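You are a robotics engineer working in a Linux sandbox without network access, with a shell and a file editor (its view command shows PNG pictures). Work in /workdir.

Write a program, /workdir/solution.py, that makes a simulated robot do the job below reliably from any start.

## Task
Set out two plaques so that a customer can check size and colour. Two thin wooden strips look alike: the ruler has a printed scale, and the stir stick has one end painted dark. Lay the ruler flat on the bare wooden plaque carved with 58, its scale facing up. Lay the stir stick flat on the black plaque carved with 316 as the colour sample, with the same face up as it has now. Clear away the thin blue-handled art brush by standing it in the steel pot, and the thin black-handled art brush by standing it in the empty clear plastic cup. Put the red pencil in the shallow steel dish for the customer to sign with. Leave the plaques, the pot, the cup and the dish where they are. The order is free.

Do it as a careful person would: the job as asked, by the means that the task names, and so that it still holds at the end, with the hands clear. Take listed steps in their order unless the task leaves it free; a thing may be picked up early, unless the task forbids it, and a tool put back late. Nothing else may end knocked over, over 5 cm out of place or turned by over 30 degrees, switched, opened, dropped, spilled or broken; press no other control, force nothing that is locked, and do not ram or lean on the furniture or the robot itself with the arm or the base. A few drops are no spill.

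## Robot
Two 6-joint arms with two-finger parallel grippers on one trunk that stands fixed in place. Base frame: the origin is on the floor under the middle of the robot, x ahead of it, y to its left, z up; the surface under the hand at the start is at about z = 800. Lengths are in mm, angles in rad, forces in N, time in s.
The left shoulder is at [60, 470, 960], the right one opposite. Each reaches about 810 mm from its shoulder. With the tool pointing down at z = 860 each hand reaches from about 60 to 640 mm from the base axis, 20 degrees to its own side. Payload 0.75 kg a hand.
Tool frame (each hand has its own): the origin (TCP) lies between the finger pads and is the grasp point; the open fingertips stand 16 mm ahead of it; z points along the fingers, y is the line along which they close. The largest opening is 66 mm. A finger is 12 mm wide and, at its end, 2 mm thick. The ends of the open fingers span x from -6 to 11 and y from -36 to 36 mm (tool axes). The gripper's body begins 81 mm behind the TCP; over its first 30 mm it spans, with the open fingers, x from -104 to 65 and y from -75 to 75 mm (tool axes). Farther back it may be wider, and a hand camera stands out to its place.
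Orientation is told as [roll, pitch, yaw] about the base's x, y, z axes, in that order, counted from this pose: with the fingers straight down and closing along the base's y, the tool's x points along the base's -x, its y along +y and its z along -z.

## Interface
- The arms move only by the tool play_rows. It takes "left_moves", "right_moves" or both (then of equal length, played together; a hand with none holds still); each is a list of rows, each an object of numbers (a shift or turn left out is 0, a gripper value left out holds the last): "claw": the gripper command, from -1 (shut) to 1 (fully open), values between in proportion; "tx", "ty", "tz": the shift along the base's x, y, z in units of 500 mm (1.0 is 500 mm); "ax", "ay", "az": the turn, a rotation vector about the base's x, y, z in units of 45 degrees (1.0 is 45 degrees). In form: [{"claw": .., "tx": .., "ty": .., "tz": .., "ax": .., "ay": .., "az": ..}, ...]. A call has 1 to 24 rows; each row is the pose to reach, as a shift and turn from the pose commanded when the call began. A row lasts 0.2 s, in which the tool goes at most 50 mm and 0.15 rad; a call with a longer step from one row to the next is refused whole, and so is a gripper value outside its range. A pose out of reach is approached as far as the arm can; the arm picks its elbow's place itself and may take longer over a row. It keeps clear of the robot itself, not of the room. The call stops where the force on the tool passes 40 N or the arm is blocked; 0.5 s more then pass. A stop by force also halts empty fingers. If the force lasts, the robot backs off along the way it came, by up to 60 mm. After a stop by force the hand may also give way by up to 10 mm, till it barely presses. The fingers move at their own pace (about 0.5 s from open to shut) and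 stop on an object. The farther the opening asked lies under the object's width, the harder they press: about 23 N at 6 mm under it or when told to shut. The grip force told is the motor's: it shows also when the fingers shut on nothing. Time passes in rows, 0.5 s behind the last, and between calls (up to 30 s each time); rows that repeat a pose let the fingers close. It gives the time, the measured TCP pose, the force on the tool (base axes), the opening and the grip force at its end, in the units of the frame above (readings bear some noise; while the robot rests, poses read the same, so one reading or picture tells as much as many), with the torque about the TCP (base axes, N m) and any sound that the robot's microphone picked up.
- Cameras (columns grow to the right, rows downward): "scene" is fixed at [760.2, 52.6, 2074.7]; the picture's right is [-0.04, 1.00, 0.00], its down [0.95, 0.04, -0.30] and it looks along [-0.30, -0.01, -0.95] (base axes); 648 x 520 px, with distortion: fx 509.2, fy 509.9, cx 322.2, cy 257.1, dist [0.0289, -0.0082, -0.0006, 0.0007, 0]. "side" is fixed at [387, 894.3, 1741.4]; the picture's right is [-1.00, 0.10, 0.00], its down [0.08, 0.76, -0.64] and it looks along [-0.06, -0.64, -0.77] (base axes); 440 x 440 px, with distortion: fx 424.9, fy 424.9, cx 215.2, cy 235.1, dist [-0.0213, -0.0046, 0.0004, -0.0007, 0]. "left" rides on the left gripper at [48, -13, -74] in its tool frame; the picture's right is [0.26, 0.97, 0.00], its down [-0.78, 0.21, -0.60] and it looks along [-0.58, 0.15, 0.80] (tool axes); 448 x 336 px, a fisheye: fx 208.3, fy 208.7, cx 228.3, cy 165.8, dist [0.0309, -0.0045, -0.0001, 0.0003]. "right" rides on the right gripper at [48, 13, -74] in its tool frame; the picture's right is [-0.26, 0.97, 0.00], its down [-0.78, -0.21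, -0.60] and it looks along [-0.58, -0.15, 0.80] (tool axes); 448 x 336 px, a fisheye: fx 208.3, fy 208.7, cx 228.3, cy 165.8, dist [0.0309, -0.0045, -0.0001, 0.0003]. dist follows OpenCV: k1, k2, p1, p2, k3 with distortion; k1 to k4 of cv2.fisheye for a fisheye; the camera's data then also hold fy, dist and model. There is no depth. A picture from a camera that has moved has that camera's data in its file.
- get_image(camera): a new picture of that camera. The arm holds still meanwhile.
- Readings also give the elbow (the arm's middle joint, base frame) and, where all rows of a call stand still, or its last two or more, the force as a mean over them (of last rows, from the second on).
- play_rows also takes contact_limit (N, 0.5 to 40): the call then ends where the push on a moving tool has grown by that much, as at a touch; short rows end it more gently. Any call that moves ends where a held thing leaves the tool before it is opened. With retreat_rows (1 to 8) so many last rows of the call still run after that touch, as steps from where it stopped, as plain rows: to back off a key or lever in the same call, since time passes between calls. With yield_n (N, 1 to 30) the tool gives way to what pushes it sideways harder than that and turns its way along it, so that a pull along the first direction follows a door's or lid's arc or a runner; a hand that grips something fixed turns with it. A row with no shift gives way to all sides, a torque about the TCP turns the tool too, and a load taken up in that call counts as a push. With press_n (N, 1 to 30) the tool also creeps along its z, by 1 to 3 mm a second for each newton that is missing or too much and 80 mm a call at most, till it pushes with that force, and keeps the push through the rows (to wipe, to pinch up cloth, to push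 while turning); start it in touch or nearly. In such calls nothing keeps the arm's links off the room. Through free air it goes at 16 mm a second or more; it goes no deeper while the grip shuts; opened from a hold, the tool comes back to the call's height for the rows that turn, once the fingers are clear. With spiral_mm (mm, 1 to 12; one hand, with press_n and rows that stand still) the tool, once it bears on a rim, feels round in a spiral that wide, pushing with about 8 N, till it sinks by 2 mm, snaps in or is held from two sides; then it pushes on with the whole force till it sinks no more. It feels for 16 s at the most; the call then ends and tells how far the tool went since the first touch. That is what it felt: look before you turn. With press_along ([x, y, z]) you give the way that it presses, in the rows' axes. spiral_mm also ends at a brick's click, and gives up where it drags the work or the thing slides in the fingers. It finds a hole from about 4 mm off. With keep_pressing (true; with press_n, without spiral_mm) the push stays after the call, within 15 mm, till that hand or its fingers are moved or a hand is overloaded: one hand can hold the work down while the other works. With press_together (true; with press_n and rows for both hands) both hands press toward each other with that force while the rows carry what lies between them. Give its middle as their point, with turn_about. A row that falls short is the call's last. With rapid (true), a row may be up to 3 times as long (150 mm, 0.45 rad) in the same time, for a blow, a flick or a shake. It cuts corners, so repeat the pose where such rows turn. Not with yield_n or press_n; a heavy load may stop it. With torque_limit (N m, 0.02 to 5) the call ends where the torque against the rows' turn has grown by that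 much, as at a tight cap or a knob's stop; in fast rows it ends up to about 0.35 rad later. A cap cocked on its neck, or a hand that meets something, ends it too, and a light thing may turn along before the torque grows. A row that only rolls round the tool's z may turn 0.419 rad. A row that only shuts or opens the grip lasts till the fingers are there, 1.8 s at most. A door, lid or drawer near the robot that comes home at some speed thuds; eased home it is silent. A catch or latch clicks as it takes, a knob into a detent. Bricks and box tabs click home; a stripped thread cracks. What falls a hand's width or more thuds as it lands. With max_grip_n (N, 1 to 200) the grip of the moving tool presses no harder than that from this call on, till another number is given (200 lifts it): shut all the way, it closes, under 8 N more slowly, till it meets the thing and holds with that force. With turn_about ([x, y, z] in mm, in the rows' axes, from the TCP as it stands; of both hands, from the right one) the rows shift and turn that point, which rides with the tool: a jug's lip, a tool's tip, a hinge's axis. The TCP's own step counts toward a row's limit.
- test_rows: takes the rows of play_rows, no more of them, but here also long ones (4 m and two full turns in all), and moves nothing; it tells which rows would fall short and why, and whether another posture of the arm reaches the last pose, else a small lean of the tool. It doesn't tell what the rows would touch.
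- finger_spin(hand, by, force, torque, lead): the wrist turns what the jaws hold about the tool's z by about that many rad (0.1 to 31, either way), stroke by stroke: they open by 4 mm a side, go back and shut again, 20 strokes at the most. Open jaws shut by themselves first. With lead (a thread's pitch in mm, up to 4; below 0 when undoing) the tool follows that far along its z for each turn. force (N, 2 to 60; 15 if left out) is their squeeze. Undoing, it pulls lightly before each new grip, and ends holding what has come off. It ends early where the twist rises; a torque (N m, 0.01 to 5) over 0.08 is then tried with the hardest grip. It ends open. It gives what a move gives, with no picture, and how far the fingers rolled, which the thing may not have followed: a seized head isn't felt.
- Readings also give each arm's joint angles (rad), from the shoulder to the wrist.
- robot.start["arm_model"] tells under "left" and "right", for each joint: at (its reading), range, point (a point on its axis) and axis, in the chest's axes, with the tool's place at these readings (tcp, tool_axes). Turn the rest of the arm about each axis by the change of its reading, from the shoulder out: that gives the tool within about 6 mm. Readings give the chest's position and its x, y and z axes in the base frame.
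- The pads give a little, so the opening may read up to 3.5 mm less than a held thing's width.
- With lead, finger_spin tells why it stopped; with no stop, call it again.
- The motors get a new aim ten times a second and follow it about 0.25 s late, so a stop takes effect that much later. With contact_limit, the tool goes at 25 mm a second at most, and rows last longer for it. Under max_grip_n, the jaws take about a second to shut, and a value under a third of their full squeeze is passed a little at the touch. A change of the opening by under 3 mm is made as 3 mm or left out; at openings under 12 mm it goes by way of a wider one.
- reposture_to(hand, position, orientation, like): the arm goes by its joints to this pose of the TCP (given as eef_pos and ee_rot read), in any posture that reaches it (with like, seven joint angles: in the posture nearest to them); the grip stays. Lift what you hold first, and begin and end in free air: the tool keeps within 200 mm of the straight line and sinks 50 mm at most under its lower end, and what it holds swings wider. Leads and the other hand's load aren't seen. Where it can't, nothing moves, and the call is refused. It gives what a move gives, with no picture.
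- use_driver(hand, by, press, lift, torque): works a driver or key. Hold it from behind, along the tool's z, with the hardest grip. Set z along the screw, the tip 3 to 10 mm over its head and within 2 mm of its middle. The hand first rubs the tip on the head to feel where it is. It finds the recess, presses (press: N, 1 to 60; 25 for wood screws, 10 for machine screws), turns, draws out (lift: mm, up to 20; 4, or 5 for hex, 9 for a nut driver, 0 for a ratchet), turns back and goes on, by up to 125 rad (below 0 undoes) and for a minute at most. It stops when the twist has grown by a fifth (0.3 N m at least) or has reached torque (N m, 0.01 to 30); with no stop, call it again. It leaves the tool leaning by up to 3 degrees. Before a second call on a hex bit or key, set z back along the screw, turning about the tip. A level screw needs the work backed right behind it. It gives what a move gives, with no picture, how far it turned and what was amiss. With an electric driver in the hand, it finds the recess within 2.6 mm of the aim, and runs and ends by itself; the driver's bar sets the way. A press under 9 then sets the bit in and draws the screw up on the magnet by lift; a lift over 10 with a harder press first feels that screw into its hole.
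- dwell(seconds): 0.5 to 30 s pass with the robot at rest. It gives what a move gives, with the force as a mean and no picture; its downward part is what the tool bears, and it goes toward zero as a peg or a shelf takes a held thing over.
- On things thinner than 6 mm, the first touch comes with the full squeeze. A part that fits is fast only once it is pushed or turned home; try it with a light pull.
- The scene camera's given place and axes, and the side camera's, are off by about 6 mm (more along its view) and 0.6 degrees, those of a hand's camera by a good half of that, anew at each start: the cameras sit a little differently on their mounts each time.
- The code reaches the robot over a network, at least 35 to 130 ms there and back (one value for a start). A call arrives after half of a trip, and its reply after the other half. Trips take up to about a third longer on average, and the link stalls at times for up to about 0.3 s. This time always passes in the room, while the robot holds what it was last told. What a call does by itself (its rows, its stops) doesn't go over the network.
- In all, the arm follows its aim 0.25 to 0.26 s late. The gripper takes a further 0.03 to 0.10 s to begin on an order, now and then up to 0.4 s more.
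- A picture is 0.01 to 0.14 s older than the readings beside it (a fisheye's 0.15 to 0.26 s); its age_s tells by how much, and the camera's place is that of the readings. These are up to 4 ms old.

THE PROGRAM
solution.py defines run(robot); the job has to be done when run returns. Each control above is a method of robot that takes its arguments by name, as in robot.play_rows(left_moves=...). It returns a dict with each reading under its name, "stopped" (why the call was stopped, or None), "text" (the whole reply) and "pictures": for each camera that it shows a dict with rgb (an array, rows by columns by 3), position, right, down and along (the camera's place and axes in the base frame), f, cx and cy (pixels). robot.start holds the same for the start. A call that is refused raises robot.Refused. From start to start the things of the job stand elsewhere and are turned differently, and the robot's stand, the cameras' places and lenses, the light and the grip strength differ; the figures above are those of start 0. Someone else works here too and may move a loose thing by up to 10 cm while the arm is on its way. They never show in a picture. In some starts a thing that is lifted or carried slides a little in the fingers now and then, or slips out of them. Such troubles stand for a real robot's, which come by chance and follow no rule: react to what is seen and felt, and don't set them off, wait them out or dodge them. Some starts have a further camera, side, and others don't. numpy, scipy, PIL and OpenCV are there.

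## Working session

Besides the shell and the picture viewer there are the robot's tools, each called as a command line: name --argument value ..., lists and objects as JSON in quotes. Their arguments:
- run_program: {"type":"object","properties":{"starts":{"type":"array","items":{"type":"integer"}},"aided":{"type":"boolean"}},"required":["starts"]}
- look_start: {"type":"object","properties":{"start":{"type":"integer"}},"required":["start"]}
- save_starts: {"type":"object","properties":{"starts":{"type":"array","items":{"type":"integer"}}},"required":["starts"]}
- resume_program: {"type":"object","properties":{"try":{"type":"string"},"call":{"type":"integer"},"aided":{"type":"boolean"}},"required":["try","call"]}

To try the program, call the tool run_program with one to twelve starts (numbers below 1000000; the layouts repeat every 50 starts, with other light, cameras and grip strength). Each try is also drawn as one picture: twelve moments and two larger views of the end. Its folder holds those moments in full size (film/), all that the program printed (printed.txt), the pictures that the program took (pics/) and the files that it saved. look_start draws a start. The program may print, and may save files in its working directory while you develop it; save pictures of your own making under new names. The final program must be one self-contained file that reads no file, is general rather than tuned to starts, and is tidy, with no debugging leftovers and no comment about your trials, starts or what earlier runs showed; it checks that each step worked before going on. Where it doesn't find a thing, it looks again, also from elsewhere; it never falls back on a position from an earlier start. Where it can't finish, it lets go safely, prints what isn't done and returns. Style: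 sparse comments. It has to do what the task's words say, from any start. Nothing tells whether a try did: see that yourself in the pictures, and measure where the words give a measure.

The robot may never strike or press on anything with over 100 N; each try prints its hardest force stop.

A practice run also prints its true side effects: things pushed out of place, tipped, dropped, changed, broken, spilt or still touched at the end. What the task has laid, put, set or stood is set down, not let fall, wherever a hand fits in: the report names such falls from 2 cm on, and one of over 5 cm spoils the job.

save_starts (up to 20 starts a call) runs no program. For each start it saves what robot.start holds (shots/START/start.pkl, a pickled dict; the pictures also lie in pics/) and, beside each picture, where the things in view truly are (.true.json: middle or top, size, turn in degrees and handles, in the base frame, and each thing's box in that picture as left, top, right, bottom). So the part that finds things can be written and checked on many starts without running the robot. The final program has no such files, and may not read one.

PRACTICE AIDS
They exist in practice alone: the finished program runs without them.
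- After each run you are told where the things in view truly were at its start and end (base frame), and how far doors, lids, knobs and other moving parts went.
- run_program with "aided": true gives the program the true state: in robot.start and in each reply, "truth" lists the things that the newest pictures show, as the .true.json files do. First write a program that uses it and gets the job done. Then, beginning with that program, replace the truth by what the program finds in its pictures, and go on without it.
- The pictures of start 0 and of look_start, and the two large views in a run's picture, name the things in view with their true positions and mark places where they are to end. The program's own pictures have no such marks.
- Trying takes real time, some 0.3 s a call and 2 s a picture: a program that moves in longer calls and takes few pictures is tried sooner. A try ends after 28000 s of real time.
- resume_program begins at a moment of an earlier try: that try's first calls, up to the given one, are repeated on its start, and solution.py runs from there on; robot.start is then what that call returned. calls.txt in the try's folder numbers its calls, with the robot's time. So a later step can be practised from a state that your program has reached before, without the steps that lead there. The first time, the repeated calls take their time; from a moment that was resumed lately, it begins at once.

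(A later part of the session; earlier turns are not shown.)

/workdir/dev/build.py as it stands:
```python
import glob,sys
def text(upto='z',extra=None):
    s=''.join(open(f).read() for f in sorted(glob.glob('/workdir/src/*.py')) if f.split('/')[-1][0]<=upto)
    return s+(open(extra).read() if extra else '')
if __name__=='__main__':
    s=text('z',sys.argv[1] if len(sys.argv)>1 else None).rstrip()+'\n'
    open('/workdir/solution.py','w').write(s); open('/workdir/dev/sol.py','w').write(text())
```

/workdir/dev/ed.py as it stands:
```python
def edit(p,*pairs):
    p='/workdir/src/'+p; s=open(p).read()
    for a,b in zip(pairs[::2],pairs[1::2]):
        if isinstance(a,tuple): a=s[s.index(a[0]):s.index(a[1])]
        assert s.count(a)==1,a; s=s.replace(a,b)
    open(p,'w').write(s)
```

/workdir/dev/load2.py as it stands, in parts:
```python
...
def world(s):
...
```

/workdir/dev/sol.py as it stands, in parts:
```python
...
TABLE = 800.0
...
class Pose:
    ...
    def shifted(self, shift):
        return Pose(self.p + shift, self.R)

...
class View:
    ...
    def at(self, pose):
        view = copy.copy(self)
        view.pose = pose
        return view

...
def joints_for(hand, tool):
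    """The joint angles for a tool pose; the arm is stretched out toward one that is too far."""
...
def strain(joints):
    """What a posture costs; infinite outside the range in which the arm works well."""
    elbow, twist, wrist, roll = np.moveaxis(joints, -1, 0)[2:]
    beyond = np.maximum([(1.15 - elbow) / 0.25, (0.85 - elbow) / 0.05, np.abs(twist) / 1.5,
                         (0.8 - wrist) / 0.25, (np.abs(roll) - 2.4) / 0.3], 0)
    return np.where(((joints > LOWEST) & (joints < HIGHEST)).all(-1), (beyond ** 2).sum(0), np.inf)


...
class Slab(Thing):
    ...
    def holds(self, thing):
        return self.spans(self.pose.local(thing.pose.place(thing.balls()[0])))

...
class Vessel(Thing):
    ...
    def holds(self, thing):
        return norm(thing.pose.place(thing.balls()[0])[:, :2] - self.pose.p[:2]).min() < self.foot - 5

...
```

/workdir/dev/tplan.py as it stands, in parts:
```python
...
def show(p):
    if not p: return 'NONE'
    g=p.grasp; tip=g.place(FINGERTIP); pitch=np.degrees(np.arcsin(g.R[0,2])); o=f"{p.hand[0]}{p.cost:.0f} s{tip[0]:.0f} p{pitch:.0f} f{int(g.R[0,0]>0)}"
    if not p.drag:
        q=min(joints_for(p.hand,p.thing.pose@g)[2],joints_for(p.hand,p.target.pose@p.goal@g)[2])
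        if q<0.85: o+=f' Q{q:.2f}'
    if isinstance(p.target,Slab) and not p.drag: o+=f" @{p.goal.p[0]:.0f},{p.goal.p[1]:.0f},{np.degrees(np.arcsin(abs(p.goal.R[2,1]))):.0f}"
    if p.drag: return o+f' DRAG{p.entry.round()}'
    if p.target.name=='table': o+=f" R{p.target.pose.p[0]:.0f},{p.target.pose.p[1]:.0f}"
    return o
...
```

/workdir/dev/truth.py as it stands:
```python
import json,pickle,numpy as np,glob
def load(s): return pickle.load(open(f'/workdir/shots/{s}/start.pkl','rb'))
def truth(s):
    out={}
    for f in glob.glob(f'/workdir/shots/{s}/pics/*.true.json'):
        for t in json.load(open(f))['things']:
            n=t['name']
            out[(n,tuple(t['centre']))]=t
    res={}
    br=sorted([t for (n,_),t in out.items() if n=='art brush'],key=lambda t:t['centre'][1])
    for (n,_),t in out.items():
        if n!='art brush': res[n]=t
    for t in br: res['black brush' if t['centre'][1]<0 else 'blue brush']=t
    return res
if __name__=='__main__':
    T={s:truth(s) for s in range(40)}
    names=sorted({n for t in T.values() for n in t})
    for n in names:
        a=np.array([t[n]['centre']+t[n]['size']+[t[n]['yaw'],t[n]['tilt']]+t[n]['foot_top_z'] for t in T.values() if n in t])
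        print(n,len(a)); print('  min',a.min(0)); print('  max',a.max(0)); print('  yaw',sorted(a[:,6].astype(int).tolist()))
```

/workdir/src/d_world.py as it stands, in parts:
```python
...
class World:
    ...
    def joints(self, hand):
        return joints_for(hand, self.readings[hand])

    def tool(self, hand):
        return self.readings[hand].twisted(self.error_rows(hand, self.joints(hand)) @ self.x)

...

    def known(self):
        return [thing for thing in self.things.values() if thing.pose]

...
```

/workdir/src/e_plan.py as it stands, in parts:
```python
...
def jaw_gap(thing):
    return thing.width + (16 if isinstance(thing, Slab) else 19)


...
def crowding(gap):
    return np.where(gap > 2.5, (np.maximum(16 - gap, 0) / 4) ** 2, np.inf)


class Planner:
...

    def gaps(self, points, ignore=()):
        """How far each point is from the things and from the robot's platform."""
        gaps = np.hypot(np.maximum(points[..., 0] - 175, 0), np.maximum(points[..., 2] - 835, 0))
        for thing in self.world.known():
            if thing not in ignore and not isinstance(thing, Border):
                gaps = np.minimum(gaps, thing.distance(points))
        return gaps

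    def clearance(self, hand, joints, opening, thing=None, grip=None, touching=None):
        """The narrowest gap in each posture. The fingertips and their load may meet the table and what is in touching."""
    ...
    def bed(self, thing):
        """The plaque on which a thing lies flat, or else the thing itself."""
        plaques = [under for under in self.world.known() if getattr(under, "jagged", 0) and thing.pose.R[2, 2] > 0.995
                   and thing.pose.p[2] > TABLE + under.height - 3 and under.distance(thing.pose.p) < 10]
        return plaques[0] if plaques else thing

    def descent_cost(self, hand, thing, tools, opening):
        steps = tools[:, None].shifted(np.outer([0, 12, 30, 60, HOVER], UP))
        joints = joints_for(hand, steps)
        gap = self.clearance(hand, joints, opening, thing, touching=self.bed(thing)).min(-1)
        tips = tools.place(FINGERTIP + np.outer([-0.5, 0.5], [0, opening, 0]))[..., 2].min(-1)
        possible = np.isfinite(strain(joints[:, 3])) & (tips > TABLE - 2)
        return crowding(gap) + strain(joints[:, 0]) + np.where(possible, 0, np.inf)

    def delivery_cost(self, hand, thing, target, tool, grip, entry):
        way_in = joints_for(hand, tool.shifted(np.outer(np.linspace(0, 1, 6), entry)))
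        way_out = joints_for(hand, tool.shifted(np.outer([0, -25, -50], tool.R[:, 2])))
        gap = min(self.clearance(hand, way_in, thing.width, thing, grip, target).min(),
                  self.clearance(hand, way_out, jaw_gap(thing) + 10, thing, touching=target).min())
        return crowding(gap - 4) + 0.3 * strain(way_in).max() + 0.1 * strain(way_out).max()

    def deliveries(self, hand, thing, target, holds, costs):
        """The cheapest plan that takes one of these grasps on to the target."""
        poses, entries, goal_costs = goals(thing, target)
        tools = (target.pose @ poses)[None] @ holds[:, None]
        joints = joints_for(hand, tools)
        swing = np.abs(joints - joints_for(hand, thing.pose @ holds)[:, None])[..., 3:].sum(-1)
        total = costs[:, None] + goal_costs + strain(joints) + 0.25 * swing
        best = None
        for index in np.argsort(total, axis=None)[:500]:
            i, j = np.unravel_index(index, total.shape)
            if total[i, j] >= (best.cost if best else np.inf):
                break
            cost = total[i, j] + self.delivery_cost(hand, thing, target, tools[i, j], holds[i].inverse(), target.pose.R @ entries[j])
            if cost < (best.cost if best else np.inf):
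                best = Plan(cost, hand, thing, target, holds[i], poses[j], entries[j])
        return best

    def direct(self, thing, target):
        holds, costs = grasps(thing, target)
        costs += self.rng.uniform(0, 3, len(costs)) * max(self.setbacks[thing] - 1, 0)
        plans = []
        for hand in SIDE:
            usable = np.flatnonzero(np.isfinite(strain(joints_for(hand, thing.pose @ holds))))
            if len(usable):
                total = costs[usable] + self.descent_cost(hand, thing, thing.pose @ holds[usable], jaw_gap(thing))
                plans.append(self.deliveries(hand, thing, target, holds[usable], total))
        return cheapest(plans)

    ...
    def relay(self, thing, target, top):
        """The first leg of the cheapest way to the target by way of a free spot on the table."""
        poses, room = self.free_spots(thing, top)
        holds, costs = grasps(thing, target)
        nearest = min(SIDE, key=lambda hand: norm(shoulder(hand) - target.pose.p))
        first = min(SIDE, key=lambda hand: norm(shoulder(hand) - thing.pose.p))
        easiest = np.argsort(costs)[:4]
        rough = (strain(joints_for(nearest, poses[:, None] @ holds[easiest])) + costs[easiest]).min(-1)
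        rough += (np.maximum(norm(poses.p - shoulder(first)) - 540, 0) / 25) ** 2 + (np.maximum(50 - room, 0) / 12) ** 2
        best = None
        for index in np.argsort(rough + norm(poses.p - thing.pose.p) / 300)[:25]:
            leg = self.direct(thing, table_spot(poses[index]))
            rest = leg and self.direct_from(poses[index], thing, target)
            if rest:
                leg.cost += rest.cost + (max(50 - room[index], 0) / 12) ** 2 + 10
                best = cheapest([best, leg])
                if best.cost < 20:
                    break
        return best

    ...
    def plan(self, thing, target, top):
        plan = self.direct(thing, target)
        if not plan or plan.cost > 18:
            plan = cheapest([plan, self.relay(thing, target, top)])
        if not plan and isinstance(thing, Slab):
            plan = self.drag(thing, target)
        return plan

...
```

```bash
cd /workdir; grep -n "PICK\|SETBACK\|DELIVER" runs/022_start120/log.txt | cut -c1-220; python - <<'E'
import pickle,glob,numpy as np
# smallest read elbow per run, and number of force stops
rows=[]
for d in sorted(glob.glob('/workdir/runs/02[012]_*')):
    st,calls,_=pickle.load(open(d+'/calls.pkl','rb'))
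    m=9; stops=[]
    for n,k,r in calls:
        if n=='play_rows':
            h='left' if 'left_moves' in k else 'right'
            q=r[h+'_joint angles']; m=min(m,q[3])
            if r['stopped']: stops.append((round(q[3],2),r['stopped'][:30]))
    print(d.split('/')[-1],round(m,2),stops)
E
```

```text
12:[3] PICK ruler>bare plaque right cost 0 spot 0 pitch 0 flip 1 goal [ 0.   0.  21.5]
29:[17] DELIVER ruler>bare plaque right cost 0 spot 2 pitch -0 flip 1 goal [ 0.   0.  21.5]
43:[28] PICK stir stick>black plaque left cost 4 spot -15 pitch 0 flip 1 goal [ 0.   0.  26.5]
60:[41] DELIVER stir stick>black plaque left cost 2 spot -15 pitch 0 flip 1 goal [ 0.   0.  26.5]
74:[51] PICK pencil>dish left cost 12 spot 12 pitch -20 flip 1 goal [-21.5 -37.3  36.6]
79:[55] SETBACK the left arm did not finish a move (stopped in row 2 (left hand): the force on the tool passed its limit at 40 N (the readings are from after the stop); the commanded pose is now the measured one)
82:[57] SETBACK the left arm did not finish a move (stopped in row 4 (left hand): the force on the tool passed its limit at 40 N (the readings are from after the stop); the commanded pose is now the measured one)
86:[59] PICK pencil>dish left cost 12 spot 12 pitch -20 flip 1 goal [-21.5 -37.3  36.6]
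93:[65] SETBACK the left arm did not finish a move (stopped in row 3 (left hand): the force on the tool passed its limit at 40 N (the readings are from after the stop); the commanded pose is now the measured one)
99:[69] PICK pencil>dish left cost 14 spot 25 pitch -20 flip 1 goal [-21.5 -37.3  36.6]
115:[82] DELIVER pencil>dish left cost 0 spot 25 pitch -20 flip 1 goal [-21.5 -37.3  36.6]
134:[97] PICK blue brush>table left cost 12 spot -12 pitch 0 flip 0 goal [0. 0. 2.]
151:[112] DELIVER blue brush>table left cost 1 spot -11 pitch 0 flip 0 goal [0. 0. 2.]
162:[121] PICK blue brush>pot right cost 1 spot 15 pitch -10 flip 1 goal [ 25.9 -15.  108.6]
175:[131] DELIVER blue brush>pot right cost 1 spot 14 pitch -10 flip 1 goal [ 25.9 -15.  108.6]
191:[144] PICK black brush>cup right cost 1 spot 15 pitch -10 flip 1 goal [-44.6 -11.9 101. ]
204:[155] DELIVER black brush>cup right cost 1 spot 14 pitch -11 flip 1 goal [-44.6 -11.9 101. ]
020_start71 0.74 []
020_start73 0.8 []
020_start74 0.78 []
020_start76 0.77 []
020_start77 1.03 []
020_start78 0.75 []
020_start79 0.88 []
020_start80 0.69 []
020_start81 0.75 []
020_start82 0.28 []
020_start83 0.83 []
020_start84 0.95 []
021_start101 0.82 [(1.05, 'stopped in row 5 (right hand):')]
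021_start102 0.8 []
021_start104 0.78 [(1.32, 'stopped in row 1 (right hand):')]
021_start105 0.68 []
021_start107 0.99 []
021_start108 0.49 []
021_start110 0.93 []
021_start85 0.89 []
021_start86 0.78 [(1.02, 'stopped in row 8 (left hand): '), (1.02, 'stopped in row 1 (right hand):')]
021_start87 0.83 [(1.34, 'stopped in row 8 (left hand): ')]
021_start88 0.91 []
021_start89 0.61 []
022_start101 0.88 []
022_start111 0.69 []
022_start113 0.75 []
022_start114 0.86 []
022_start116 0.88 [(1.71, 'stopped in row 5 (right hand):')]
022_start117 0.83 []
022_start119 0.67 [(1.52, 'stopped in row 4 (right hand):')]
022_start120 0.44 [(0.54, 'stopped in row 2 (left hand): '), (0.59, 'stopped in row 4 (left hand): '), (0.56, 'stopped in row 3 (left hand): ')]
022_start122 0.79 []
022_start123 0.75 []
022_start125 0.84 []
022_start126 0.4 [(1.07, 'stopped in row 8 (left hand): ')]
```

```bash
cd /workdir/dev; export OMP_NUM_THREADS=1; python build.py trace.py; time python tplan.py | cut -c1-200
```

```text
0 r3 s15 p0 f0 @0,-10,14 | l4 s-15 p0 f1 @-20,-10,14 | l0 s-12 p0 f0 | l2 s15 p-10 f1 | r1 s15 p0 f1 0.6s
1 r1 s0 p0 f0 @0,10,7 | l2 s-15 p0 f1 @0,-10,7 | l0 s12 p0 f1 | l7 s25 p10 f1 | r1 s15 p0 f1 0.6s
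2 r0 s0 p0 f0 @0,0,7 | l6 s-15 p0 f1 @-20,-10,21 | l1 s-25 p10 f0 | l12 s-12 p0 f0 R350,40 > r2 s15 p-10 f1 | r1 s15 p0 f1 1.0s
3 r17 s60 p0 f0 @0,0,0 | l2 s-15 p0 f1 @0,-10,7 | l1 s-12 p0 f0 | l8 s15 p0 f0 | r1 s15 p0 f1 0.5s
4 r0 s0 p0 f1 @0,0,0 | l3 s-15 p0 f1 @0,-10,14 | l1 s12 p-10 f1 | l12 s-12 p0 f0 R290,10 > r1 s15 p-10 f1 | r1 s15 p0 f1 1.0s
5 r0 s0 p0 f0 @0,0,7 | l7 s-30 p7 f1 @-20,-10,14 | l0 s-12 p0 f0 | l17 s15 p10 f0 | r1 s15 p0 f1 0.6s
6 r1 s0 p0 f0 @0,0,7 | l15 s-45 p7 f1 @-20,-10,21 | l3 s25 p-20 f1 | r7 s25 p-30 f1 | r1 s15 p0 f1 0.4s
7 r0 s0 p0 f1 @0,0,0 | l6 s-15 p7 f1 @-20,-10,14 | l0 s12 p0 f1 | l15 s25 p10 f1 | r1 s15 p0 f1 0.7s
8 r0 s0 p0 f1 @0,0,0 | l6 s-15 p7 f1 @-20,-10,14 | l0 s25 p0 f1 | l12 s-12 p0 f0 R290,10 > r1 s15 p-10 f1 | r1 s15 p-10 f1 1.5s
9 r8 s15 p0 f0 @0,-20,21 | l5 s15 p0 f0 @-20,-10,14 | l0 s-12 p0 f0 | l3 s15 p0 f1 | r1 s15 p0 f1 0.4s
10 r0 s0 p0 f1 @0,0,0 | l2 s-15 p0 f1 @0,-10,7 | l0 s-12 p0 f0 | l3 s15 p0 f1 | r1 s15 p0 f1 0.4s
11 r2 s0 p0 f0 @0,0,14 | l9 s-15 p7 f1 @-20,-10,21 | l0 s12 p0 f1 | l7 s15 p0 f1 | r1 s15 p0 f1 0.5s
12 r0 s0 p0 f1 @0,0,0 | l3 s-15 p0 f1 @-20,0,14 | l0 s-12 p0 f0 | l7 s25 p10 f1 | r1 s15 p-10 f1 0.6s
13 r1 s0 p0 f0 @0,0,7 | l6 s-15 p7 f1 @-20,-10,14 | l1 s12 p-10 f1 | l13 s-12 p0 f0 R320,10 > r1 s15 p-10 f1 | r1 s15 p0 f1 0.7s
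14 r0 s0 p0 f0 @0,0,0 | l5 s-15 p0 f1 @-20,-10,7 | l0 s-12 p0 f0 | l2 s15 p-10 f1 | r2 s15 p0 f1 0.4s
15 r1 s-15 p0 f1 @0,0,0 | l5 s-15 p7 f1 @-20,-10,14 | l0 s-12 p0 f0 | l12 s-12 p0 f0 R290,10 > r1 s15 p-10 f1 | r1 s15 p0 f1 1.5s
16 r0 s0 p0 f1 @0,0,0 | l1 s15 p0 f0 @0,0,7 | l0 s-12 p0 f0 | l14 s25 p10 f1 | r2 s15 p0 f1 0.7s
17 r2 s0 p0 f0 @0,-10,14 | l2 s-15 p0 f1 @0,-10,7 | l0 s-12 p0 f0 | l3 s15 p0 f1 | r1 s15 p0 f1 0.5s
18 r16 s-90 p0 f1 @0,-10,7 | l4 s15 p0 f0 @-20,0,14 | l0 s12 p0 f1 | l12 s-12 p0 f0 R320,10 > r1 s15 p-10 f1 | r1 s15 p0 f1 0.6s
19 r1 s0 p0 f0 @0,0,7 | l7 s-15 p0 f1 @-20,-10,21 | l4 s25 p-20 f1 | l12 s-12 p0 f0 R350,40 > r2 s15 p-10 f1 | r1 s15 p-10 f1 1.0s
20 r0 s0 p0 f0 @0,0,0 | l5 s-15 p0 f1 @-20,0,14 | r11 s-12 p0 f0 R320,-20 > l0 s12 p0 f1 | l12 s-12 p0 f0 R320,10 > r1 s15 p-10 f1 | r1 s15 p-10 f1 1.0s
21 r0 s0 p0 f0 @0,0,7 | l3 s15 p0 f0 @0,-10,14 | l0 s12 p0 f1 | l4 s15 p0 f1 | r1 s15 p0 f1 0.5s
22 r0 s0 p0 f1 @0,0,0 | l4 s0 p0 f0 @-20,-10,14 | l11 s25 p20 f1 Q0.74 | l7 s15 p0 f1 | r1 s15 p0 f1 0.7s
23 r0 s0 p0 f0 @0,0,0 | l3 s-15 p0 f1 @-20,0,14 | l0 s12 p0 f1 | l9 s25 p10 f1 | r1 s15 p-10 f1 0.6s
24 r2 s0 p0 f1 @0,10,14 | l10 s-30 p7 f1 @-20,-10,21 | l3 s25 p-20 f1 | l12 s-12 p0 f0 R350,40 > r1 s15 p-10 f1 | r1 s15 p0 f1 0.6s
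25 r1 s0 p0 f1 @0,0,7 | l6 s-15 p0 f1 @-20,-10,21 | l14 s50 p-30 f1 Q0.75 | l12 s-12 p0 f0 R350,40 > r2 s15 p-10 f1 | r1 s15 p0 f1 1.1s
26 r3 s0 p0 f1 @0,10,14 | l6 s-15 p0 f1 @-20,-10,21 | l3 s-25 p20 f0 | l12 s-12 p0 f0 R350,40 > r2 s15 p-10 f1 | r1 s15 p0 f1 1.5s
27 r2 s-30 p0 f0 @0,0,0 | l2 s-15 p0 f1 @0,-10,7 | l1 s-12 p10 f0 | l3 s15 p0 f1 | r1 s15 p0 f1 0.5s
28 r7 s15 p0 f0 @0,-20,21 | l4 s-15 p0 f1 @-20,-10,14 | l0 s-12 p0 f0 | l5 s15 p0 f1 | r1 s15 p0 f1 0.6s
29 r1 s0 p0 f0 @0,0,7 | l4 s-15 p0 f1 @20,10,14 | l0 s12 p0 f1 | l2 s15 p-10 f1 | r1 s15 p0 f1 0.4s
30 r1 s0 p0 f0 @0,0,7 | l10 s-30 p7 f1 @-20,-10,21 | l2 s-25 p20 f0 | l12 s-12 p0 f0 R350,40 > r1 s15 p-10 f1 | r1 s15 p0 f1 1.4s
31 r0 s0 p0 f1 @0,0,0 | l6 s15 p-7 f0 @-20,-10,14 | l1 s25 p0 f1 | l12 s-12 p0 f0 R320,10 > r1 s15 p-10 f1 | r1 s15 p0 f1 0.7s
32 r0 s0 p0 f0 @0,0,0 | l6 s-15 p0 f1 @-20,-10,21 | l3 s-25 p10 f0 Q0.84 | l12 s-12 p0 f0 R290,10 > r1 s15 p-10 f1 | r1 s15 p0 f1 1.4s
33 r0 s0 p0 f1 @0,0,0 | l3 s-15 p0 f1 @-20,0,14 | l1 s-12 p0 f0 | r4 s15 p-30 f1 | r1 s15 p0 f1 0.7s
34 r1 s0 p0 f0 @0,10,7 | l3 s-15 p0 f1 @-20,0,14 | l1 s-12 p10 f0 | l13 s-12 p0 f0 R290,10 > r1 s15 p-10 f1 | r1 s15 p0 f1 0.8s
35 r1 s-15 p0 f1 @0,0,0 | l3 s-15 p0 f1 @0,-10,14 | l1 s12 p-10 f1 | l12 s25 p10 f1 | r1 s15 p0 f1 0.6s
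36 r1 s0 p0 f0 @0,0,7 | l7 s15 p0 f0 @-20,-10,21 | l1 s25 p0 f1 | l12 s-12 p0 f0 R350,40 > r2 s15 p-10 f1 | r1 s15 p0 f1 1.0s
37 r1 s0 p0 f1 @0,10,7 | l4 s-15 p0 f1 @-20,-10,14 | l0 s-12 p0 f0 | l9 s25 p10 f1 | r1 s15 p0 f1 0.6s
38 r4 s0 p0 f0 @0,0,0 | l6 s-15 p7 f1 @-20,-10,14 | l0 s-12 p0 f0 | l12 s-12 p0 f0 R290,10 > r1 s15 p-10 f1 | r1 s15 p0 f1 0.8s
39 r0 s0 p0 f0 @0,0,0 | l10 s-30 p7 f1 @-20,-10,21 | l0 s-12 p0 f0 | l16 s25 p10 f1 | r1 s15 p0 f1 0.6s
real	0m33.488s
user	0m32.844s
sys	0m0.483s
```

```bash
cd /workdir; sed -n 70,116p runs/022_start120/log.txt | cut -c1-210; python - <<'E'
import pickle,glob,numpy as np
for d in ['020_start82','021_start108','022_start126','022_start120','021_start89']:
    st,calls,_=pickle.load(open('/workdir/runs/'+d+'/calls.pkl','rb'))
    for i,(n,k,r) in enumerate(calls):
        if n=='play_rows':
            h='left' if 'left_moves' in k else 'right'
            q=r[h+'_joint angles']
            if q[3]<0.66: print(d,i+1,h,q,r[h+'_eef_pos'],r[h+'_force'])
E
```

```text
[51] FOUND {'stir stick': [0.84, 562.53, 132.55, 4.71]}
[51] SEAT stir stick 819.0 [0. 0. 0.]
[51] look scene barepla:34/41 blackbr:32/32 e:9/9 blackpl:36/36 bluebru:27/29 e:7/9 cup:27/31 dish:25/26 nearedg:47/47 pencil:20/20 e:6/6 pot:15/16 sideedg:25/25 stirsti:35/36 
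[51] SURVEY ruler* [-3.  1.] stir st* [-5. 10.] bare pl [-0. 16.] black p [-1. 14.] blue br [-1.  9.] black b [ 1. 13.] pencil [-2. 10.] pot [-2. 10.] cup [ 0. 10.] dish [-2. 10.] shares 0.93 0.87 1.00 0.89
[51] PICK pencil>dish left cost 12 spot 12 pitch -20 flip 1 goal [-21.5 -37.3  36.6]
[52]  move l  [361. -40. 918.] err [-1.   0.3  1. ] [-0.1  0.2  0.2] F [-12.2, 25.0, -2.6] o 25.8 t 85.5
[53] look left barepla:8/8 blackpl:25/25 bluebru:15/18 e:0/3 fingers:29/40 pencil:39/40 e:3/3  dl [ 3.5  2.7 -1.9][0.1 0.2 0.1]
[54]  move l  [370. -60. 853.] err [3.2 0.1 2. ] [-0.2  0.2  0.2] F [-13.4, 31.3, -0.5] o 25.8 t 87.8
[55] TEXT stopped in row 2 (left hand): the force on the tool passed its limit at 40 N (the readings are from after the stop); the commanded pose is now the measured one
[55] SETBACK the left arm did not finish a move (stopped in row 2 (left hand): the force on the tool passed its limit at 40 N (the readings are from after the stop); the commanded pose is now the measured one)
[56]  jaws 25.8 -> 25.8 0.0 [366.6 -60.7 831.7] 
[57] TEXT stopped in row 4 (left hand): the force on the tool passed its limit at 40 N (the readings are from after the stop); the commanded pose is now the measured one
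[57] SETBACK the left arm did not finish a move (stopped in row 4 (left hand): the force on the tool passed its limit at 40 N (the readings are from after the stop); the commanded pose is now the measured one)
[58]  move l  [ 105.  225. 1100.] err [  0.    3.7 -25.2] [ 1.1 -1.1 -0.4] F [3.2, -12.5, 7.9] o 65.8 t 96.8
[59] look scene barepla:35/41 blackbr:32/32 e:9/9 blackpl:36/36 bluebru:27/29 e:7/9 cup:27/31 dish:25/26 nearedg:47/47 pencil:20/20 e:6/6 pot:15/16 sideedg:25/25 
[59] SURVEY ruler* [-3.  1.] stir st* [-5. 10.] bare pl [-0. 16.] black p [-1. 14.] blue br [-1.  9.] black b [ 0. 12.] pencil [-2. 10.] pot [-2. 10.] cup [ 0. 10.] dish [-2. 11.] shares 0.94 0.86 1.00 0.90
[59] PICK pencil>dish left cost 12 spot 12 pitch -20 flip 1 goal [-21.5 -37.3  36.6]
[60]  move l  [361. -40. 918.] err [-0.6 -2.7  1.3] [ 0.3 -0.1  0.1] F [-15.1, 31.9, -4.6] o 25.8 t 100.6
[61] look left barepla:9/9 blackpl:25/25 bluebru:14/16 e:1/3 cup:4/5 fingers:28/40 pencil:36/38 e:1/1  dl [ 1.6  1.9 -0.6][0.1 0.1 0.1]
[62]  move l  [370. -58. 853.] err [ 1.6  0.3 -0.5] [-0.6 -0.1  0.1] F [5.1, -12.3, 4.2] o 25.8 t 102.9
[63]  move l  [370. -58. 829.] err [-1.8  1.1  0.8] [ 0.4  0.1 -0.2] F [1.0, -0.4, 4.6] o 25.8 t 104.1
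[64]  move l  [370. -58. 829.] err [-0.5 -1.7 -0.2] [-0.  -0.1 -0.1] F [-14.1, 33.9, 0.1] o 25.8 t 105.1
[65] TEXT stopped in row 3 (left hand): the force on the tool passed its limit at 40 N (the readings are from after the stop); the commanded pose is now the measured one
[65] SETBACK the left arm did not finish a move (stopped in row 3 (left hand): the force on the tool passed its limit at 40 N (the readings are from after the stop); the commanded pose is now the measured one)
[66]  jaws 25.8 -> 25.8 0.0 [368.1 -58.  826.9] 
[67]  move l  [363. -46. 887.] err [ -1.3   3.4 -19.2] [ 1.1  0.3 -0.1] F [15.1, -33.3, -2.5] o 25.8 t 110.2
[68]  move l  [ 105.  225. 1100.] err [ 1.4 -1.   0.2] [ 0.4 -0.5 -0.1] F [4.1, -13.7, 6.4] o 65.8 t 113.5
[69] look scene barepla:35/41 blackbr:32/32 e:9/9 blackpl:36/36 bluebru:26/29 e:6/9 cup:27/31 dish:25/26 nearedg:47/47 pencil:20/20 e:6/6 pot:15/16 sideedg:25/25 
[69] SURVEY ruler* [-3.  1.] stir st* [-5. 10.] bare pl [-0. 16.] black p [-1. 14.] blue br [-1.  9.] black b [ 0. 12.] pencil [-2. 10.] pot [-2. 10.] cup [-0.  9.] dish [-2. 11.] shares 0.93 0.89 1.00 0.90
[69] PICK pencil>dish left cost 14 spot 25 pitch -20 flip 1 goal [-21.5 -37.3  36.6]
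[70]  move l  [351. -45. 918.] err [-2.1  2.1  0.5] [-0.2 -0.   0.2] F [-12.2, 29.3, -3.6] o 25.8 t 117.2
[71] look left barepla:10/10 blackpl:19/19 bluebru:22/22 e:3/3 cup:16/19 fingers:29/40 pencil:39/42 e:3/3  dl [0.3 2.2 2.4][ 0.2  0.5 -0. ]
[72]  move l  [358. -57. 853.] err [ 2.3 -1.8 -3.6] [-0.1 -0.   0. ] F [5.8, -14.1, 2.8] o 25.8 t 119.4
[73]  move l  [358. -57. 829.] err [-0.2  2.8 -4.8] [0.5 0.3 0. ] F [7.9, -15.0, 2.7] o 25.8 t 120.6
[74]  move l  [358. -57. 829.] err [ 1.1 -0.5  4.4] [-0.1 -0.   0.2] F [-10.6, 27.6, -0.8] o 25.8 t 121.6
[75]  move l  [358. -57. 829.] err [ 0.3  0.2 -1.5] [-0.   0.  -0.1] F [5.3, -13.9, 4.4] o 25.8 t 122.6
[76] look left blackpl:16/16 cup:3/4 fingers:40/40 pencil:45/45 e:6/6  dl [ 0.9  0.5 -0.5][0.  0.  0.1]
[77]  move l  [358. -58. 820.] err [ 0.3 -0.7  5.5] [-0.4 -0.   0. ] F [2.6, -4.9, 4.6] o 25.8 t 124.0
[78]  press [358.3, -72.6, 819.8] [7.3, -21.3, 12.8] 26.5 125.6
[79]  press [358.2, -72.6, 819.8] [2.8, -10.9, 8.9] 26.4 127.0
[79]  touched [ 0.2 -1.8  1.1]
[80]  press [358.7, -71.3, 819.7] [0.2, -1.7, 6.2] 6.0 128.4
[80]  jaws 0 -> 6.0 33.0 [358.8 -58.1 819.3] 
[81]  move l  [359. -58. 854.] err [-1.7 -0.8 -1.3] [-0.2  0.5  0.1] F [-1.3, 2.7, -9.0] o 5.9 t 130.6
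[82] look left barepla:4/4 cup:7/8 pencil:15/15 e:3/3  dl [-0.1  0.2 -0. ][-0. -0.  0.] grip [-1.1 -0.1  0.5][ 0.  -0.4 -0.1] est-true [ 0.3 11.2 -0.9] tilt 0/3 yaw -180/-179.0
[82] DELIVER pencil>dish left cost 0 spot 25 pitch -20 flip 1 goal [-21.5 -37.3  36.6]
[84]  move l  [448. 416. 920.] err [-1.9 -2.8  2.5] [-0.  -0.4 -0.1] F [13.5, -3.2, -2.3] o 5.9 t 137.7
020_start82 56 left [1.108, 0.944, 0.0, 0.536, 0.094, 1.574, -1.051] [308.4, -69.7, 916.2] [-1.0, 0.6, 4.4]
020_start82 93 left [1.141, 1.079, 0.0, 0.276, -0.909, 0.82, -2.313] [472.0, -152.9, 1056.0] [-3.8, 12.5, 1.0]
021_start108 102 left [1.141, 0.969, 0.0, 0.492, -0.969, 0.749, -2.136] [467.2, -149.8, 1052.7] [-11.5, 29.5, -3.4]
021_start108 105 left [1.141, 0.932, 0.0, 0.552, -0.99, 0.737, -2.105] [466.0, -145.8, 1056.2] [12.1, -29.3, 1.3]
021_start108 106 left [1.131, 0.922, 0.0, 0.576, -1.009, 0.726, -2.087] [471.6, -141.3, 1055.4] [12.0, -34.4, 0.5]
021_start108 107 left [1.14, 0.915, 0.0, 0.583, -0.993, 0.726, -2.107] [465.4, -144.2, 1056.4] [3.2, -5.9, -5.9]
022_start126 124 left [0.85, 0.977, 0.0, 0.473, 0.675, 0.675, 2.196] [494.5, -142.0, 1036.0] [-0.5, 2.4, 2.9]
022_start126 125 left [0.855, 1.016, 0.0, 0.398, 0.71, 0.665, 2.347] [493.3, -150.4, 1047.1] [-18.3, 17.9, -1.0]
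022_start120 52 left [1.148, 0.902, 0.0, 0.641, -0.337, 1.471, 1.117] [364.5, -47.8, 920.0] [-12.2, 25.0, -2.6]
022_start120 54 left [1.15, 1.112, 0.0, 0.44, -0.337, 1.456, 1.117] [373.6, -70.8, 857.7] [-13.4, 31.3, -0.5]
022_start120 55 left [1.164, 1.103, 0.0, 0.541, -0.353, 1.377, 1.145] [367.2, -71.5, 833.9] [-13.1, 31.1, -1.6]
022_start120 56 left [1.164, 1.103, 0.0, 0.539, -0.353, 1.377, 1.145] [367.3, -71.6, 834.2] [-12.6, 27.8, -0.9]
022_start120 57 left [1.164, 1.077, 0.0, 0.593, -0.353, 1.381, 1.145] [363.8, -63.8, 833.2] [-8.6, 18.3, 2.2]
022_start120 60 left [1.157, 0.923, 0.0, 0.599, -0.344, 1.487, 1.112] [362.7, -53.0, 921.2] [-15.1, 31.9, -4.6]
022_start120 62 left [1.154, 1.075, 0.0, 0.524, -0.342, 1.401, 1.136] [371.6, -70.3, 854.9] [5.1, -12.3, 4.2]
022_start120 63 left [1.159, 1.093, 0.0, 0.567, -0.349, 1.36, 1.152] [368.3, -69.4, 832.2] [1.0, -0.4, 4.6]
022_start120 64 left [1.159, 1.11, 0.0, 0.538, -0.349, 1.367, 1.152] [369.5, -72.2, 831.2] [-14.1, 33.9, 0.1]
022_start120 65 left [1.159, 1.101, 0.0, 0.56, -0.347, 1.36, 1.152] [368.4, -70.1, 829.1] [1.4, -1.2, 1.3]
022_start120 66 left [1.159, 1.101, 0.0, 0.56, -0.347, 1.36, 1.152] [368.3, -70.0, 829.0] [1.1, -3.8, 0.7]
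022_start120 72 left [1.175, 1.052, 0.0, 0.59, -0.356, 1.368, 1.171] [360.7, -72.0, 849.4] [5.8, -14.1, 2.8]
022_start120 74 left [1.176, 1.052, 0.0, 0.644, -0.36, 1.319, 1.192] [359.5, -70.7, 833.5] [-10.6, 27.6, -0.8]
022_start120 81 left [1.18, 1.026, 0.0, 0.628, -0.356, 1.353, 1.175] [357.0, -71.8, 853.4] [-1.3, 2.7, -9.0]
021_start89 96 left [0.867, 0.899, 0.0, 0.614, 0.841, 0.586, 2.314] [476.0, -149.3, 1053.1] [-20.5, 22.3, -1.9]
021_start89 99 left [0.859, 0.904, 0.0, 0.606, 0.864, 0.586, 2.306] [481.3, -147.1, 1056.4] [-20.5, 21.5, 0.0]
```

```bash
cd /workdir/dev; export OMP_NUM_THREADS=1; cp -r ../src /tmp/src_022; python - <<'E'
from ed import edit
edit('d_world.py','''    def known(self):
''','''    def footing(self, hand):
        """How far the arm's foot stands from where its readings put it."""
        return self.x[self.at[hand, "arm"]][6:]

    def known(self):
''')
edit('e_plan.py','''    def gaps(self, points, ignore=()):
''','''    def effort(self, hand, tools):
        return strain(joints_for(hand, tools.shifted(-self.world.footing(hand))))

    def gaps(self, points, ignore=()):
''',
'''        joints = joints_for(hand, steps)
        gap = self.clearance(hand, joints, opening, thing, touching=self.bed(thing)).min(-1)
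''','''        gap = self.clearance(hand, joints_for(hand, steps), opening, thing, touching=self.bed(thing)).min(-1)
''',
'''        possible = np.isfinite(strain(joints[:, 3])) & (tips > TABLE - 2)
        return crowding(gap) + strain(joints[:, 0]) + np.where(possible, 0, np.inf)
''','''        efforts = self.effort(hand, steps)
        possible = np.isfinite(efforts[:, 3]) & (tips > TABLE - 2)
        return crowding(gap) + efforts[:, 0] + np.where(possible, 0, np.inf)
''',
'''        way_in = joints_for(hand, tool.shifted(np.outer(np.linspace(0, 1, 6), entry)))
        way_out = joints_for(hand, tool.shifted(np.outer([0, -25, -50], tool.R[:, 2])))
        gap = min(self.clearance(hand, way_in, thing.width, thing, grip, target).min(),
                  self.clearance(hand, way_out, jaw_gap(thing) + 10, thing, touching=target).min())
        return crowding(gap - 4) + 0.3 * strain(way_in).max() + 0.1 * strain(way_out).max()
''','''        way_in = tool.shifted(np.outer(np.linspace(0, 1, 6), entry))
        way_out = tool.shifted(np.outer([0, -25, -50], tool.R[:, 2]))
        gap = min(self.clearance(hand, joints_for(hand, way_in), thing.width, thing, grip, target).min(),
                  self.clearance(hand, joints_for(hand, way_out), jaw_gap(thing) + 10, thing, touching=target).min())
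        return crowding(gap - 4) + 0.5 * self.effort(hand, way_in).max() + 0.1 * self.effort(hand, way_out).max()
''',
'''        joints = joints_for(hand, tools)
        swing = np.abs(joints - joints_for(hand, thing.pose @ holds)[:, None])[..., 3:].sum(-1)
        total = costs[:, None] + goal_costs + strain(joints) + 0.25 * swing
''','''        swing = np.abs(joints_for(hand, tools) - joints_for(hand, thing.pose @ holds)[:, None])[..., 3:].sum(-1)
        total = costs[:, None] + goal_costs + self.effort(hand, tools) + 0.25 * swing
''',
'np.isfinite(strain(joints_for(hand, thing.pose @ holds)))','np.isfinite(self.effort(hand, thing.pose @ holds))',
'(strain(joints_for(nearest, poses[:, None] @ holds[easiest])) + costs[easiest])','(self.effort(nearest, poses[:, None] @ holds[easiest]) + costs[easiest])',
'plan.cost > 18:','plan.cost > 14:')
E
sed -i 's/q=min(joints_for(p.hand,p.thing.pose@g)\[2\],joints_for(p.hand,p.target.pose@p.goal@g)\[2\])/q=min(joints_for(p.hand,p.thing.pose@g)[2],joints_for(p.hand,p.target.pose@p.goal@g)[2],joints_for(p.hand,p.target.pose@p.goal.shifted(p.entry)@g)[2])/' tplan.py
python build.py trace.py; time python tplan.py | cut -c1-200
```

```text
0 r4 s15 p0 f0 @0,-10,14 | l4 s-15 p0 f1 @-20,-10,14 | l0 s-12 p0 f0 | l2 s15 p-10 f1 Q0.85 | r1 s15 p0 f1 0.5s
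1 r1 s0 p0 f0 @0,10,7 | l2 s-15 p0 f1 @0,-10,7 | l0 s12 p0 f1 | l7 s25 p10 f1 | r1 s15 p0 f1 0.6s
2 r0 s0 p0 f0 @0,0,7 | l7 s-15 p0 f1 @-20,-10,21 | l1 s-25 p10 f0 | l12 s-12 p0 f0 R350,40 > r2 s15 p-10 f1 | r1 s15 p0 f1 1.0s
3 r17 s60 p0 f0 @0,0,0 | l2 s-15 p0 f1 @0,-10,7 | l1 s-12 p0 f0 | l9 s15 p0 f0 | r1 s15 p0 f1 6.9s
4 r0 s0 p0 f1 @0,0,0 | l3 s-15 p0 f1 @-20,0,14 | l1 s12 p-10 f1 | l12 s-12 p0 f0 R290,10 > r1 s15 p-10 f1 | r1 s15 p0 f1 1.0s
5 r0 s0 p0 f0 @0,0,7 | l8 s-15 p7 f1 @-20,-10,21 | l0 s-12 p0 f0 | l12 s-12 p0 f0 R290,10 > r2 s15 p-10 f1 | r1 s15 p0 f1 1.6s
6 r1 s0 p0 f0 @0,0,7 | l16 s-45 p7 f1 @-20,-10,21 | l3 s25 p-20 f1 | r7 s25 p-30 f1 | r1 s15 p0 f1 13.2s
7 r0 s0 p0 f1 @0,0,0 | l6 s-15 p7 f1 @-20,-10,14 | l0 s12 p0 f1 | l12 s-12 p0 f0 R290,10 > r2 s15 p-10 f1 | r1 s15 p0 f1 1.7s
8 r0 s0 p0 f1 @0,0,0 | l6 s-15 p7 f1 @-20,-10,14 | l0 s25 p0 f1 | l12 s-12 p0 f0 R290,10 > r2 s15 p-10 f1 | r1 s15 p-10 f1 1.7s
9 r8 s15 p0 f0 Q0.83 @20,-20,21 | l5 s15 p0 f0 @-20,-10,14 | l0 s-12 p0 f0 | l4 s15 p0 f1 | r1 s15 p0 f1 0.6s
10 r0 s0 p0 f1 @0,0,0 | l2 s-15 p0 f1 @0,-10,7 | l0 s-12 p0 f0 | l3 s15 p0 f1 | r1 s15 p0 f1 0.5s
11 r2 s0 p0 f0 @0,-10,14 | l9 s-30 p7 f1 @-20,-10,21 | l0 s12 p0 f1 | l8 s15 p0 f1 Q0.75 | r1 s15 p0 f1 0.6s
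12 r0 s0 p0 f1 @0,0,0 | l3 s-15 p0 f1 @-20,-10,14 | l0 s-12 p0 f0 | l8 s25 p10 f1 Q0.85 | r1 s15 p-10 f1 0.6s
13 r1 s0 p0 f0 @0,0,7 | l6 s-15 p7 f1 @-20,-10,14 | l1 s12 p-10 f1 | l13 s-12 p0 f0 R320,10 > r1 s15 p-10 f1 | r1 s15 p0 f1 0.8s
14 r0 s0 p0 f0 @0,0,0 | l5 s-15 p0 f1 @0,0,14 | l0 s-12 p0 f0 | l2 s15 p-10 f1 | r2 s15 p0 f1 0.5s
15 r1 s-15 p0 f1 @0,0,0 | l6 s-15 p7 f1 @-20,-10,14 | l0 s-12 p0 f0 | l12 s-12 p0 f0 R290,10 > r2 s15 p-10 f1 | r1 s15 p0 f1 1.5s
16 r0 s0 p0 f1 @0,0,0 | l1 s15 p0 f0 @0,0,7 | l0 s-12 p0 f0 | l14 s25 p10 f1 | r2 s15 p0 f1 1.1s
17 r2 s0 p0 f0 @0,-10,14 | l2 s-15 p0 f1 @0,-10,7 | l0 s-12 p0 f0 | l3 s15 p0 f1 | r1 s15 p0 f1 0.5s
18 r17 s-90 p0 f1 @0,-10,7 | l4 s15 p0 f0 @-20,-10,14 | l0 s12 p0 f1 | l12 s-12 p0 f0 R320,10 > r1 s15 p-10 f1 | r1 s15 p0 f1 5.1s
19 r1 s0 p0 f0 @0,0,7 | l7 s-15 p0 f1 @-20,-10,21 | l4 s25 p-20 f1 | l12 s-12 p0 f0 R350,40 > r2 s15 p-10 f1 | r1 s15 p-10 f1 1.1s
20 r0 s0 p0 f0 @0,0,0 | l5 s-15 p0 f1 @-20,0,14 | r11 s-12 p0 f0 R320,-20 > l0 s12 p0 f1 | l12 s-12 p0 f0 R320,10 > r2 s15 p-10 f1 | r1 s15 p-10 f1 0.9s
21 r0 s0 p0 f0 @0,0,7 | l3 s15 p0 f0 @-20,0,14 | l0 s12 p0 f1 | l5 s15 p0 f1 Q0.82 | r1 s15 p0 f1 0.6s
22 r0 s0 p0 f1 @0,0,0 | l4 s0 p0 f0 @-20,-10,14 | l11 s25 p20 f1 Q0.74 | l8 s25 p10 f1 | r1 s15 p0 f1 0.8s
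23 r0 s0 p0 f0 @0,0,0 | l3 s-15 p0 f1 @-20,-10,14 | l0 s12 p0 f1 | l10 s25 p10 f1 Q0.78 | r1 s15 p-10 f1 0.7s
24 r2 s0 p0 f1 @0,10,14 | l10 s-30 p7 f1 @-20,-20,21 | l3 s25 p-20 f1 | l12 s-12 p0 f0 R350,40 > r2 s15 p-10 f1 | r1 s15 p0 f1 0.6s
25 r1 s0 p0 f1 @0,0,7 | l7 s-15 p0 f1 @-20,-10,21 | l14 s50 p-30 f1 Q0.75 | l12 s-12 p0 f0 R350,40 > r2 s15 p-10 f1 | r1 s15 p-10 f1 1.2s
26 r3 s0 p0 f1 @0,10,14 | l7 s-15 p0 f1 @-20,-10,21 | l3 s-25 p20 f0 | l12 s-12 p0 f0 R350,40 > r2 s15 p-10 f1 | r1 s15 p0 f1 1.6s
27 r2 s-30 p0 f0 @0,0,0 | l2 s-15 p0 f1 @0,-10,7 | l1 s-12 p10 f0 | l3 s15 p0 f1 | r1 s15 p0 f1 0.6s
28 r8 s15 p0 f0 Q0.81 @0,-20,21 | l4 s-15 p0 f1 @-20,-10,14 | l0 s-12 p0 f0 | l6 s15 p0 f1 | r1 s15 p0 f1 0.7s
29 r1 s0 p0 f0 @0,0,7 | l4 s-15 p0 f1 @20,10,14 | l0 s12 p0 f1 | l2 s15 p-10 f1 | r1 s15 p0 f1 0.4s
30 r1 s0 p0 f0 @0,0,7 | l10 s-30 p7 f1 Q0.82 @-20,-10,21 | l2 s-25 p20 f0 | l12 s-12 p0 f0 R350,40 > r2 s15 p-10 f1 | r1 s15 p0 f1 1.4s
31 r0 s0 p0 f1 @0,0,0 | l6 s15 p-7 f0 @-20,-10,14 | l1 s25 p0 f1 | l12 s-12 p0 f0 R320,10 > r1 s15 p-10 f1 | r1 s15 p0 f1 0.8s
32 r0 s0 p0 f0 @0,0,0 | l6 s-15 p0 f1 @-20,-10,21 | l3 s-25 p10 f0 Q0.84 | l12 s-12 p0 f0 R290,10 > r2 s15 p-10 f1 | r1 s15 p0 f1 1.5s
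33 r0 s0 p0 f1 @0,0,0 | l3 s-15 p0 f1 @-20,0,14 | l1 s-12 p0 f0 | r4 s15 p-30 f1 | r1 s15 p0 f1 0.8s
34 r1 s0 p0 f0 @0,10,7 | l3 s-15 p0 f1 @-20,-10,14 | l1 s-12 p10 f0 | l13 s-12 p0 f0 R290,10 > r2 s15 p-10 f1 | r1 s15 p0 f1 0.8s
35 r1 s-15 p0 f1 @0,0,0 | l3 s-15 p0 f1 @-20,-10,14 | l1 s12 p-10 f1 | l14 s12 p10 f1 R290,10 > r2 s15 p-10 f1 | r1 s15 p0 f1 1.3s
36 r1 s0 p0 f0 @0,0,7 | l7 s15 p0 f0 @-20,-10,21 | l1 s25 p0 f1 | l12 s-12 p0 f0 R350,40 > r2 s15 p-10 f1 | r1 s15 p0 f1 1.0s
37 r1 s0 p0 f1 @0,10,7 | l4 s-15 p0 f1 @-20,-10,14 | l0 s-12 p0 f0 | l10 s25 p10 f1 Q0.77 | r1 s15 p0 f1 0.7s
38 r4 s0 p0 f0 @0,0,0 | l6 s-15 p7 f1 @-20,-10,14 | l0 s-12 p0 f0 | l12 s-12 p0 f0 R290,10 > r1 s15 p-10 f1 | r1 s15 p0 f1 0.9s
39 r0 s0 p0 f0 @0,0,0 | l10 s-30 p7 f1 Q0.82 @-20,-10,21 | l0 s-12 p0 f0 | l12 s-12 p0 f0 R350,40 > r2 s15 p-10 f1 | r1 s15 p0 f1 1.4s
real	1m2.366s
user	1m1.604s
sys	0m0.716s
```

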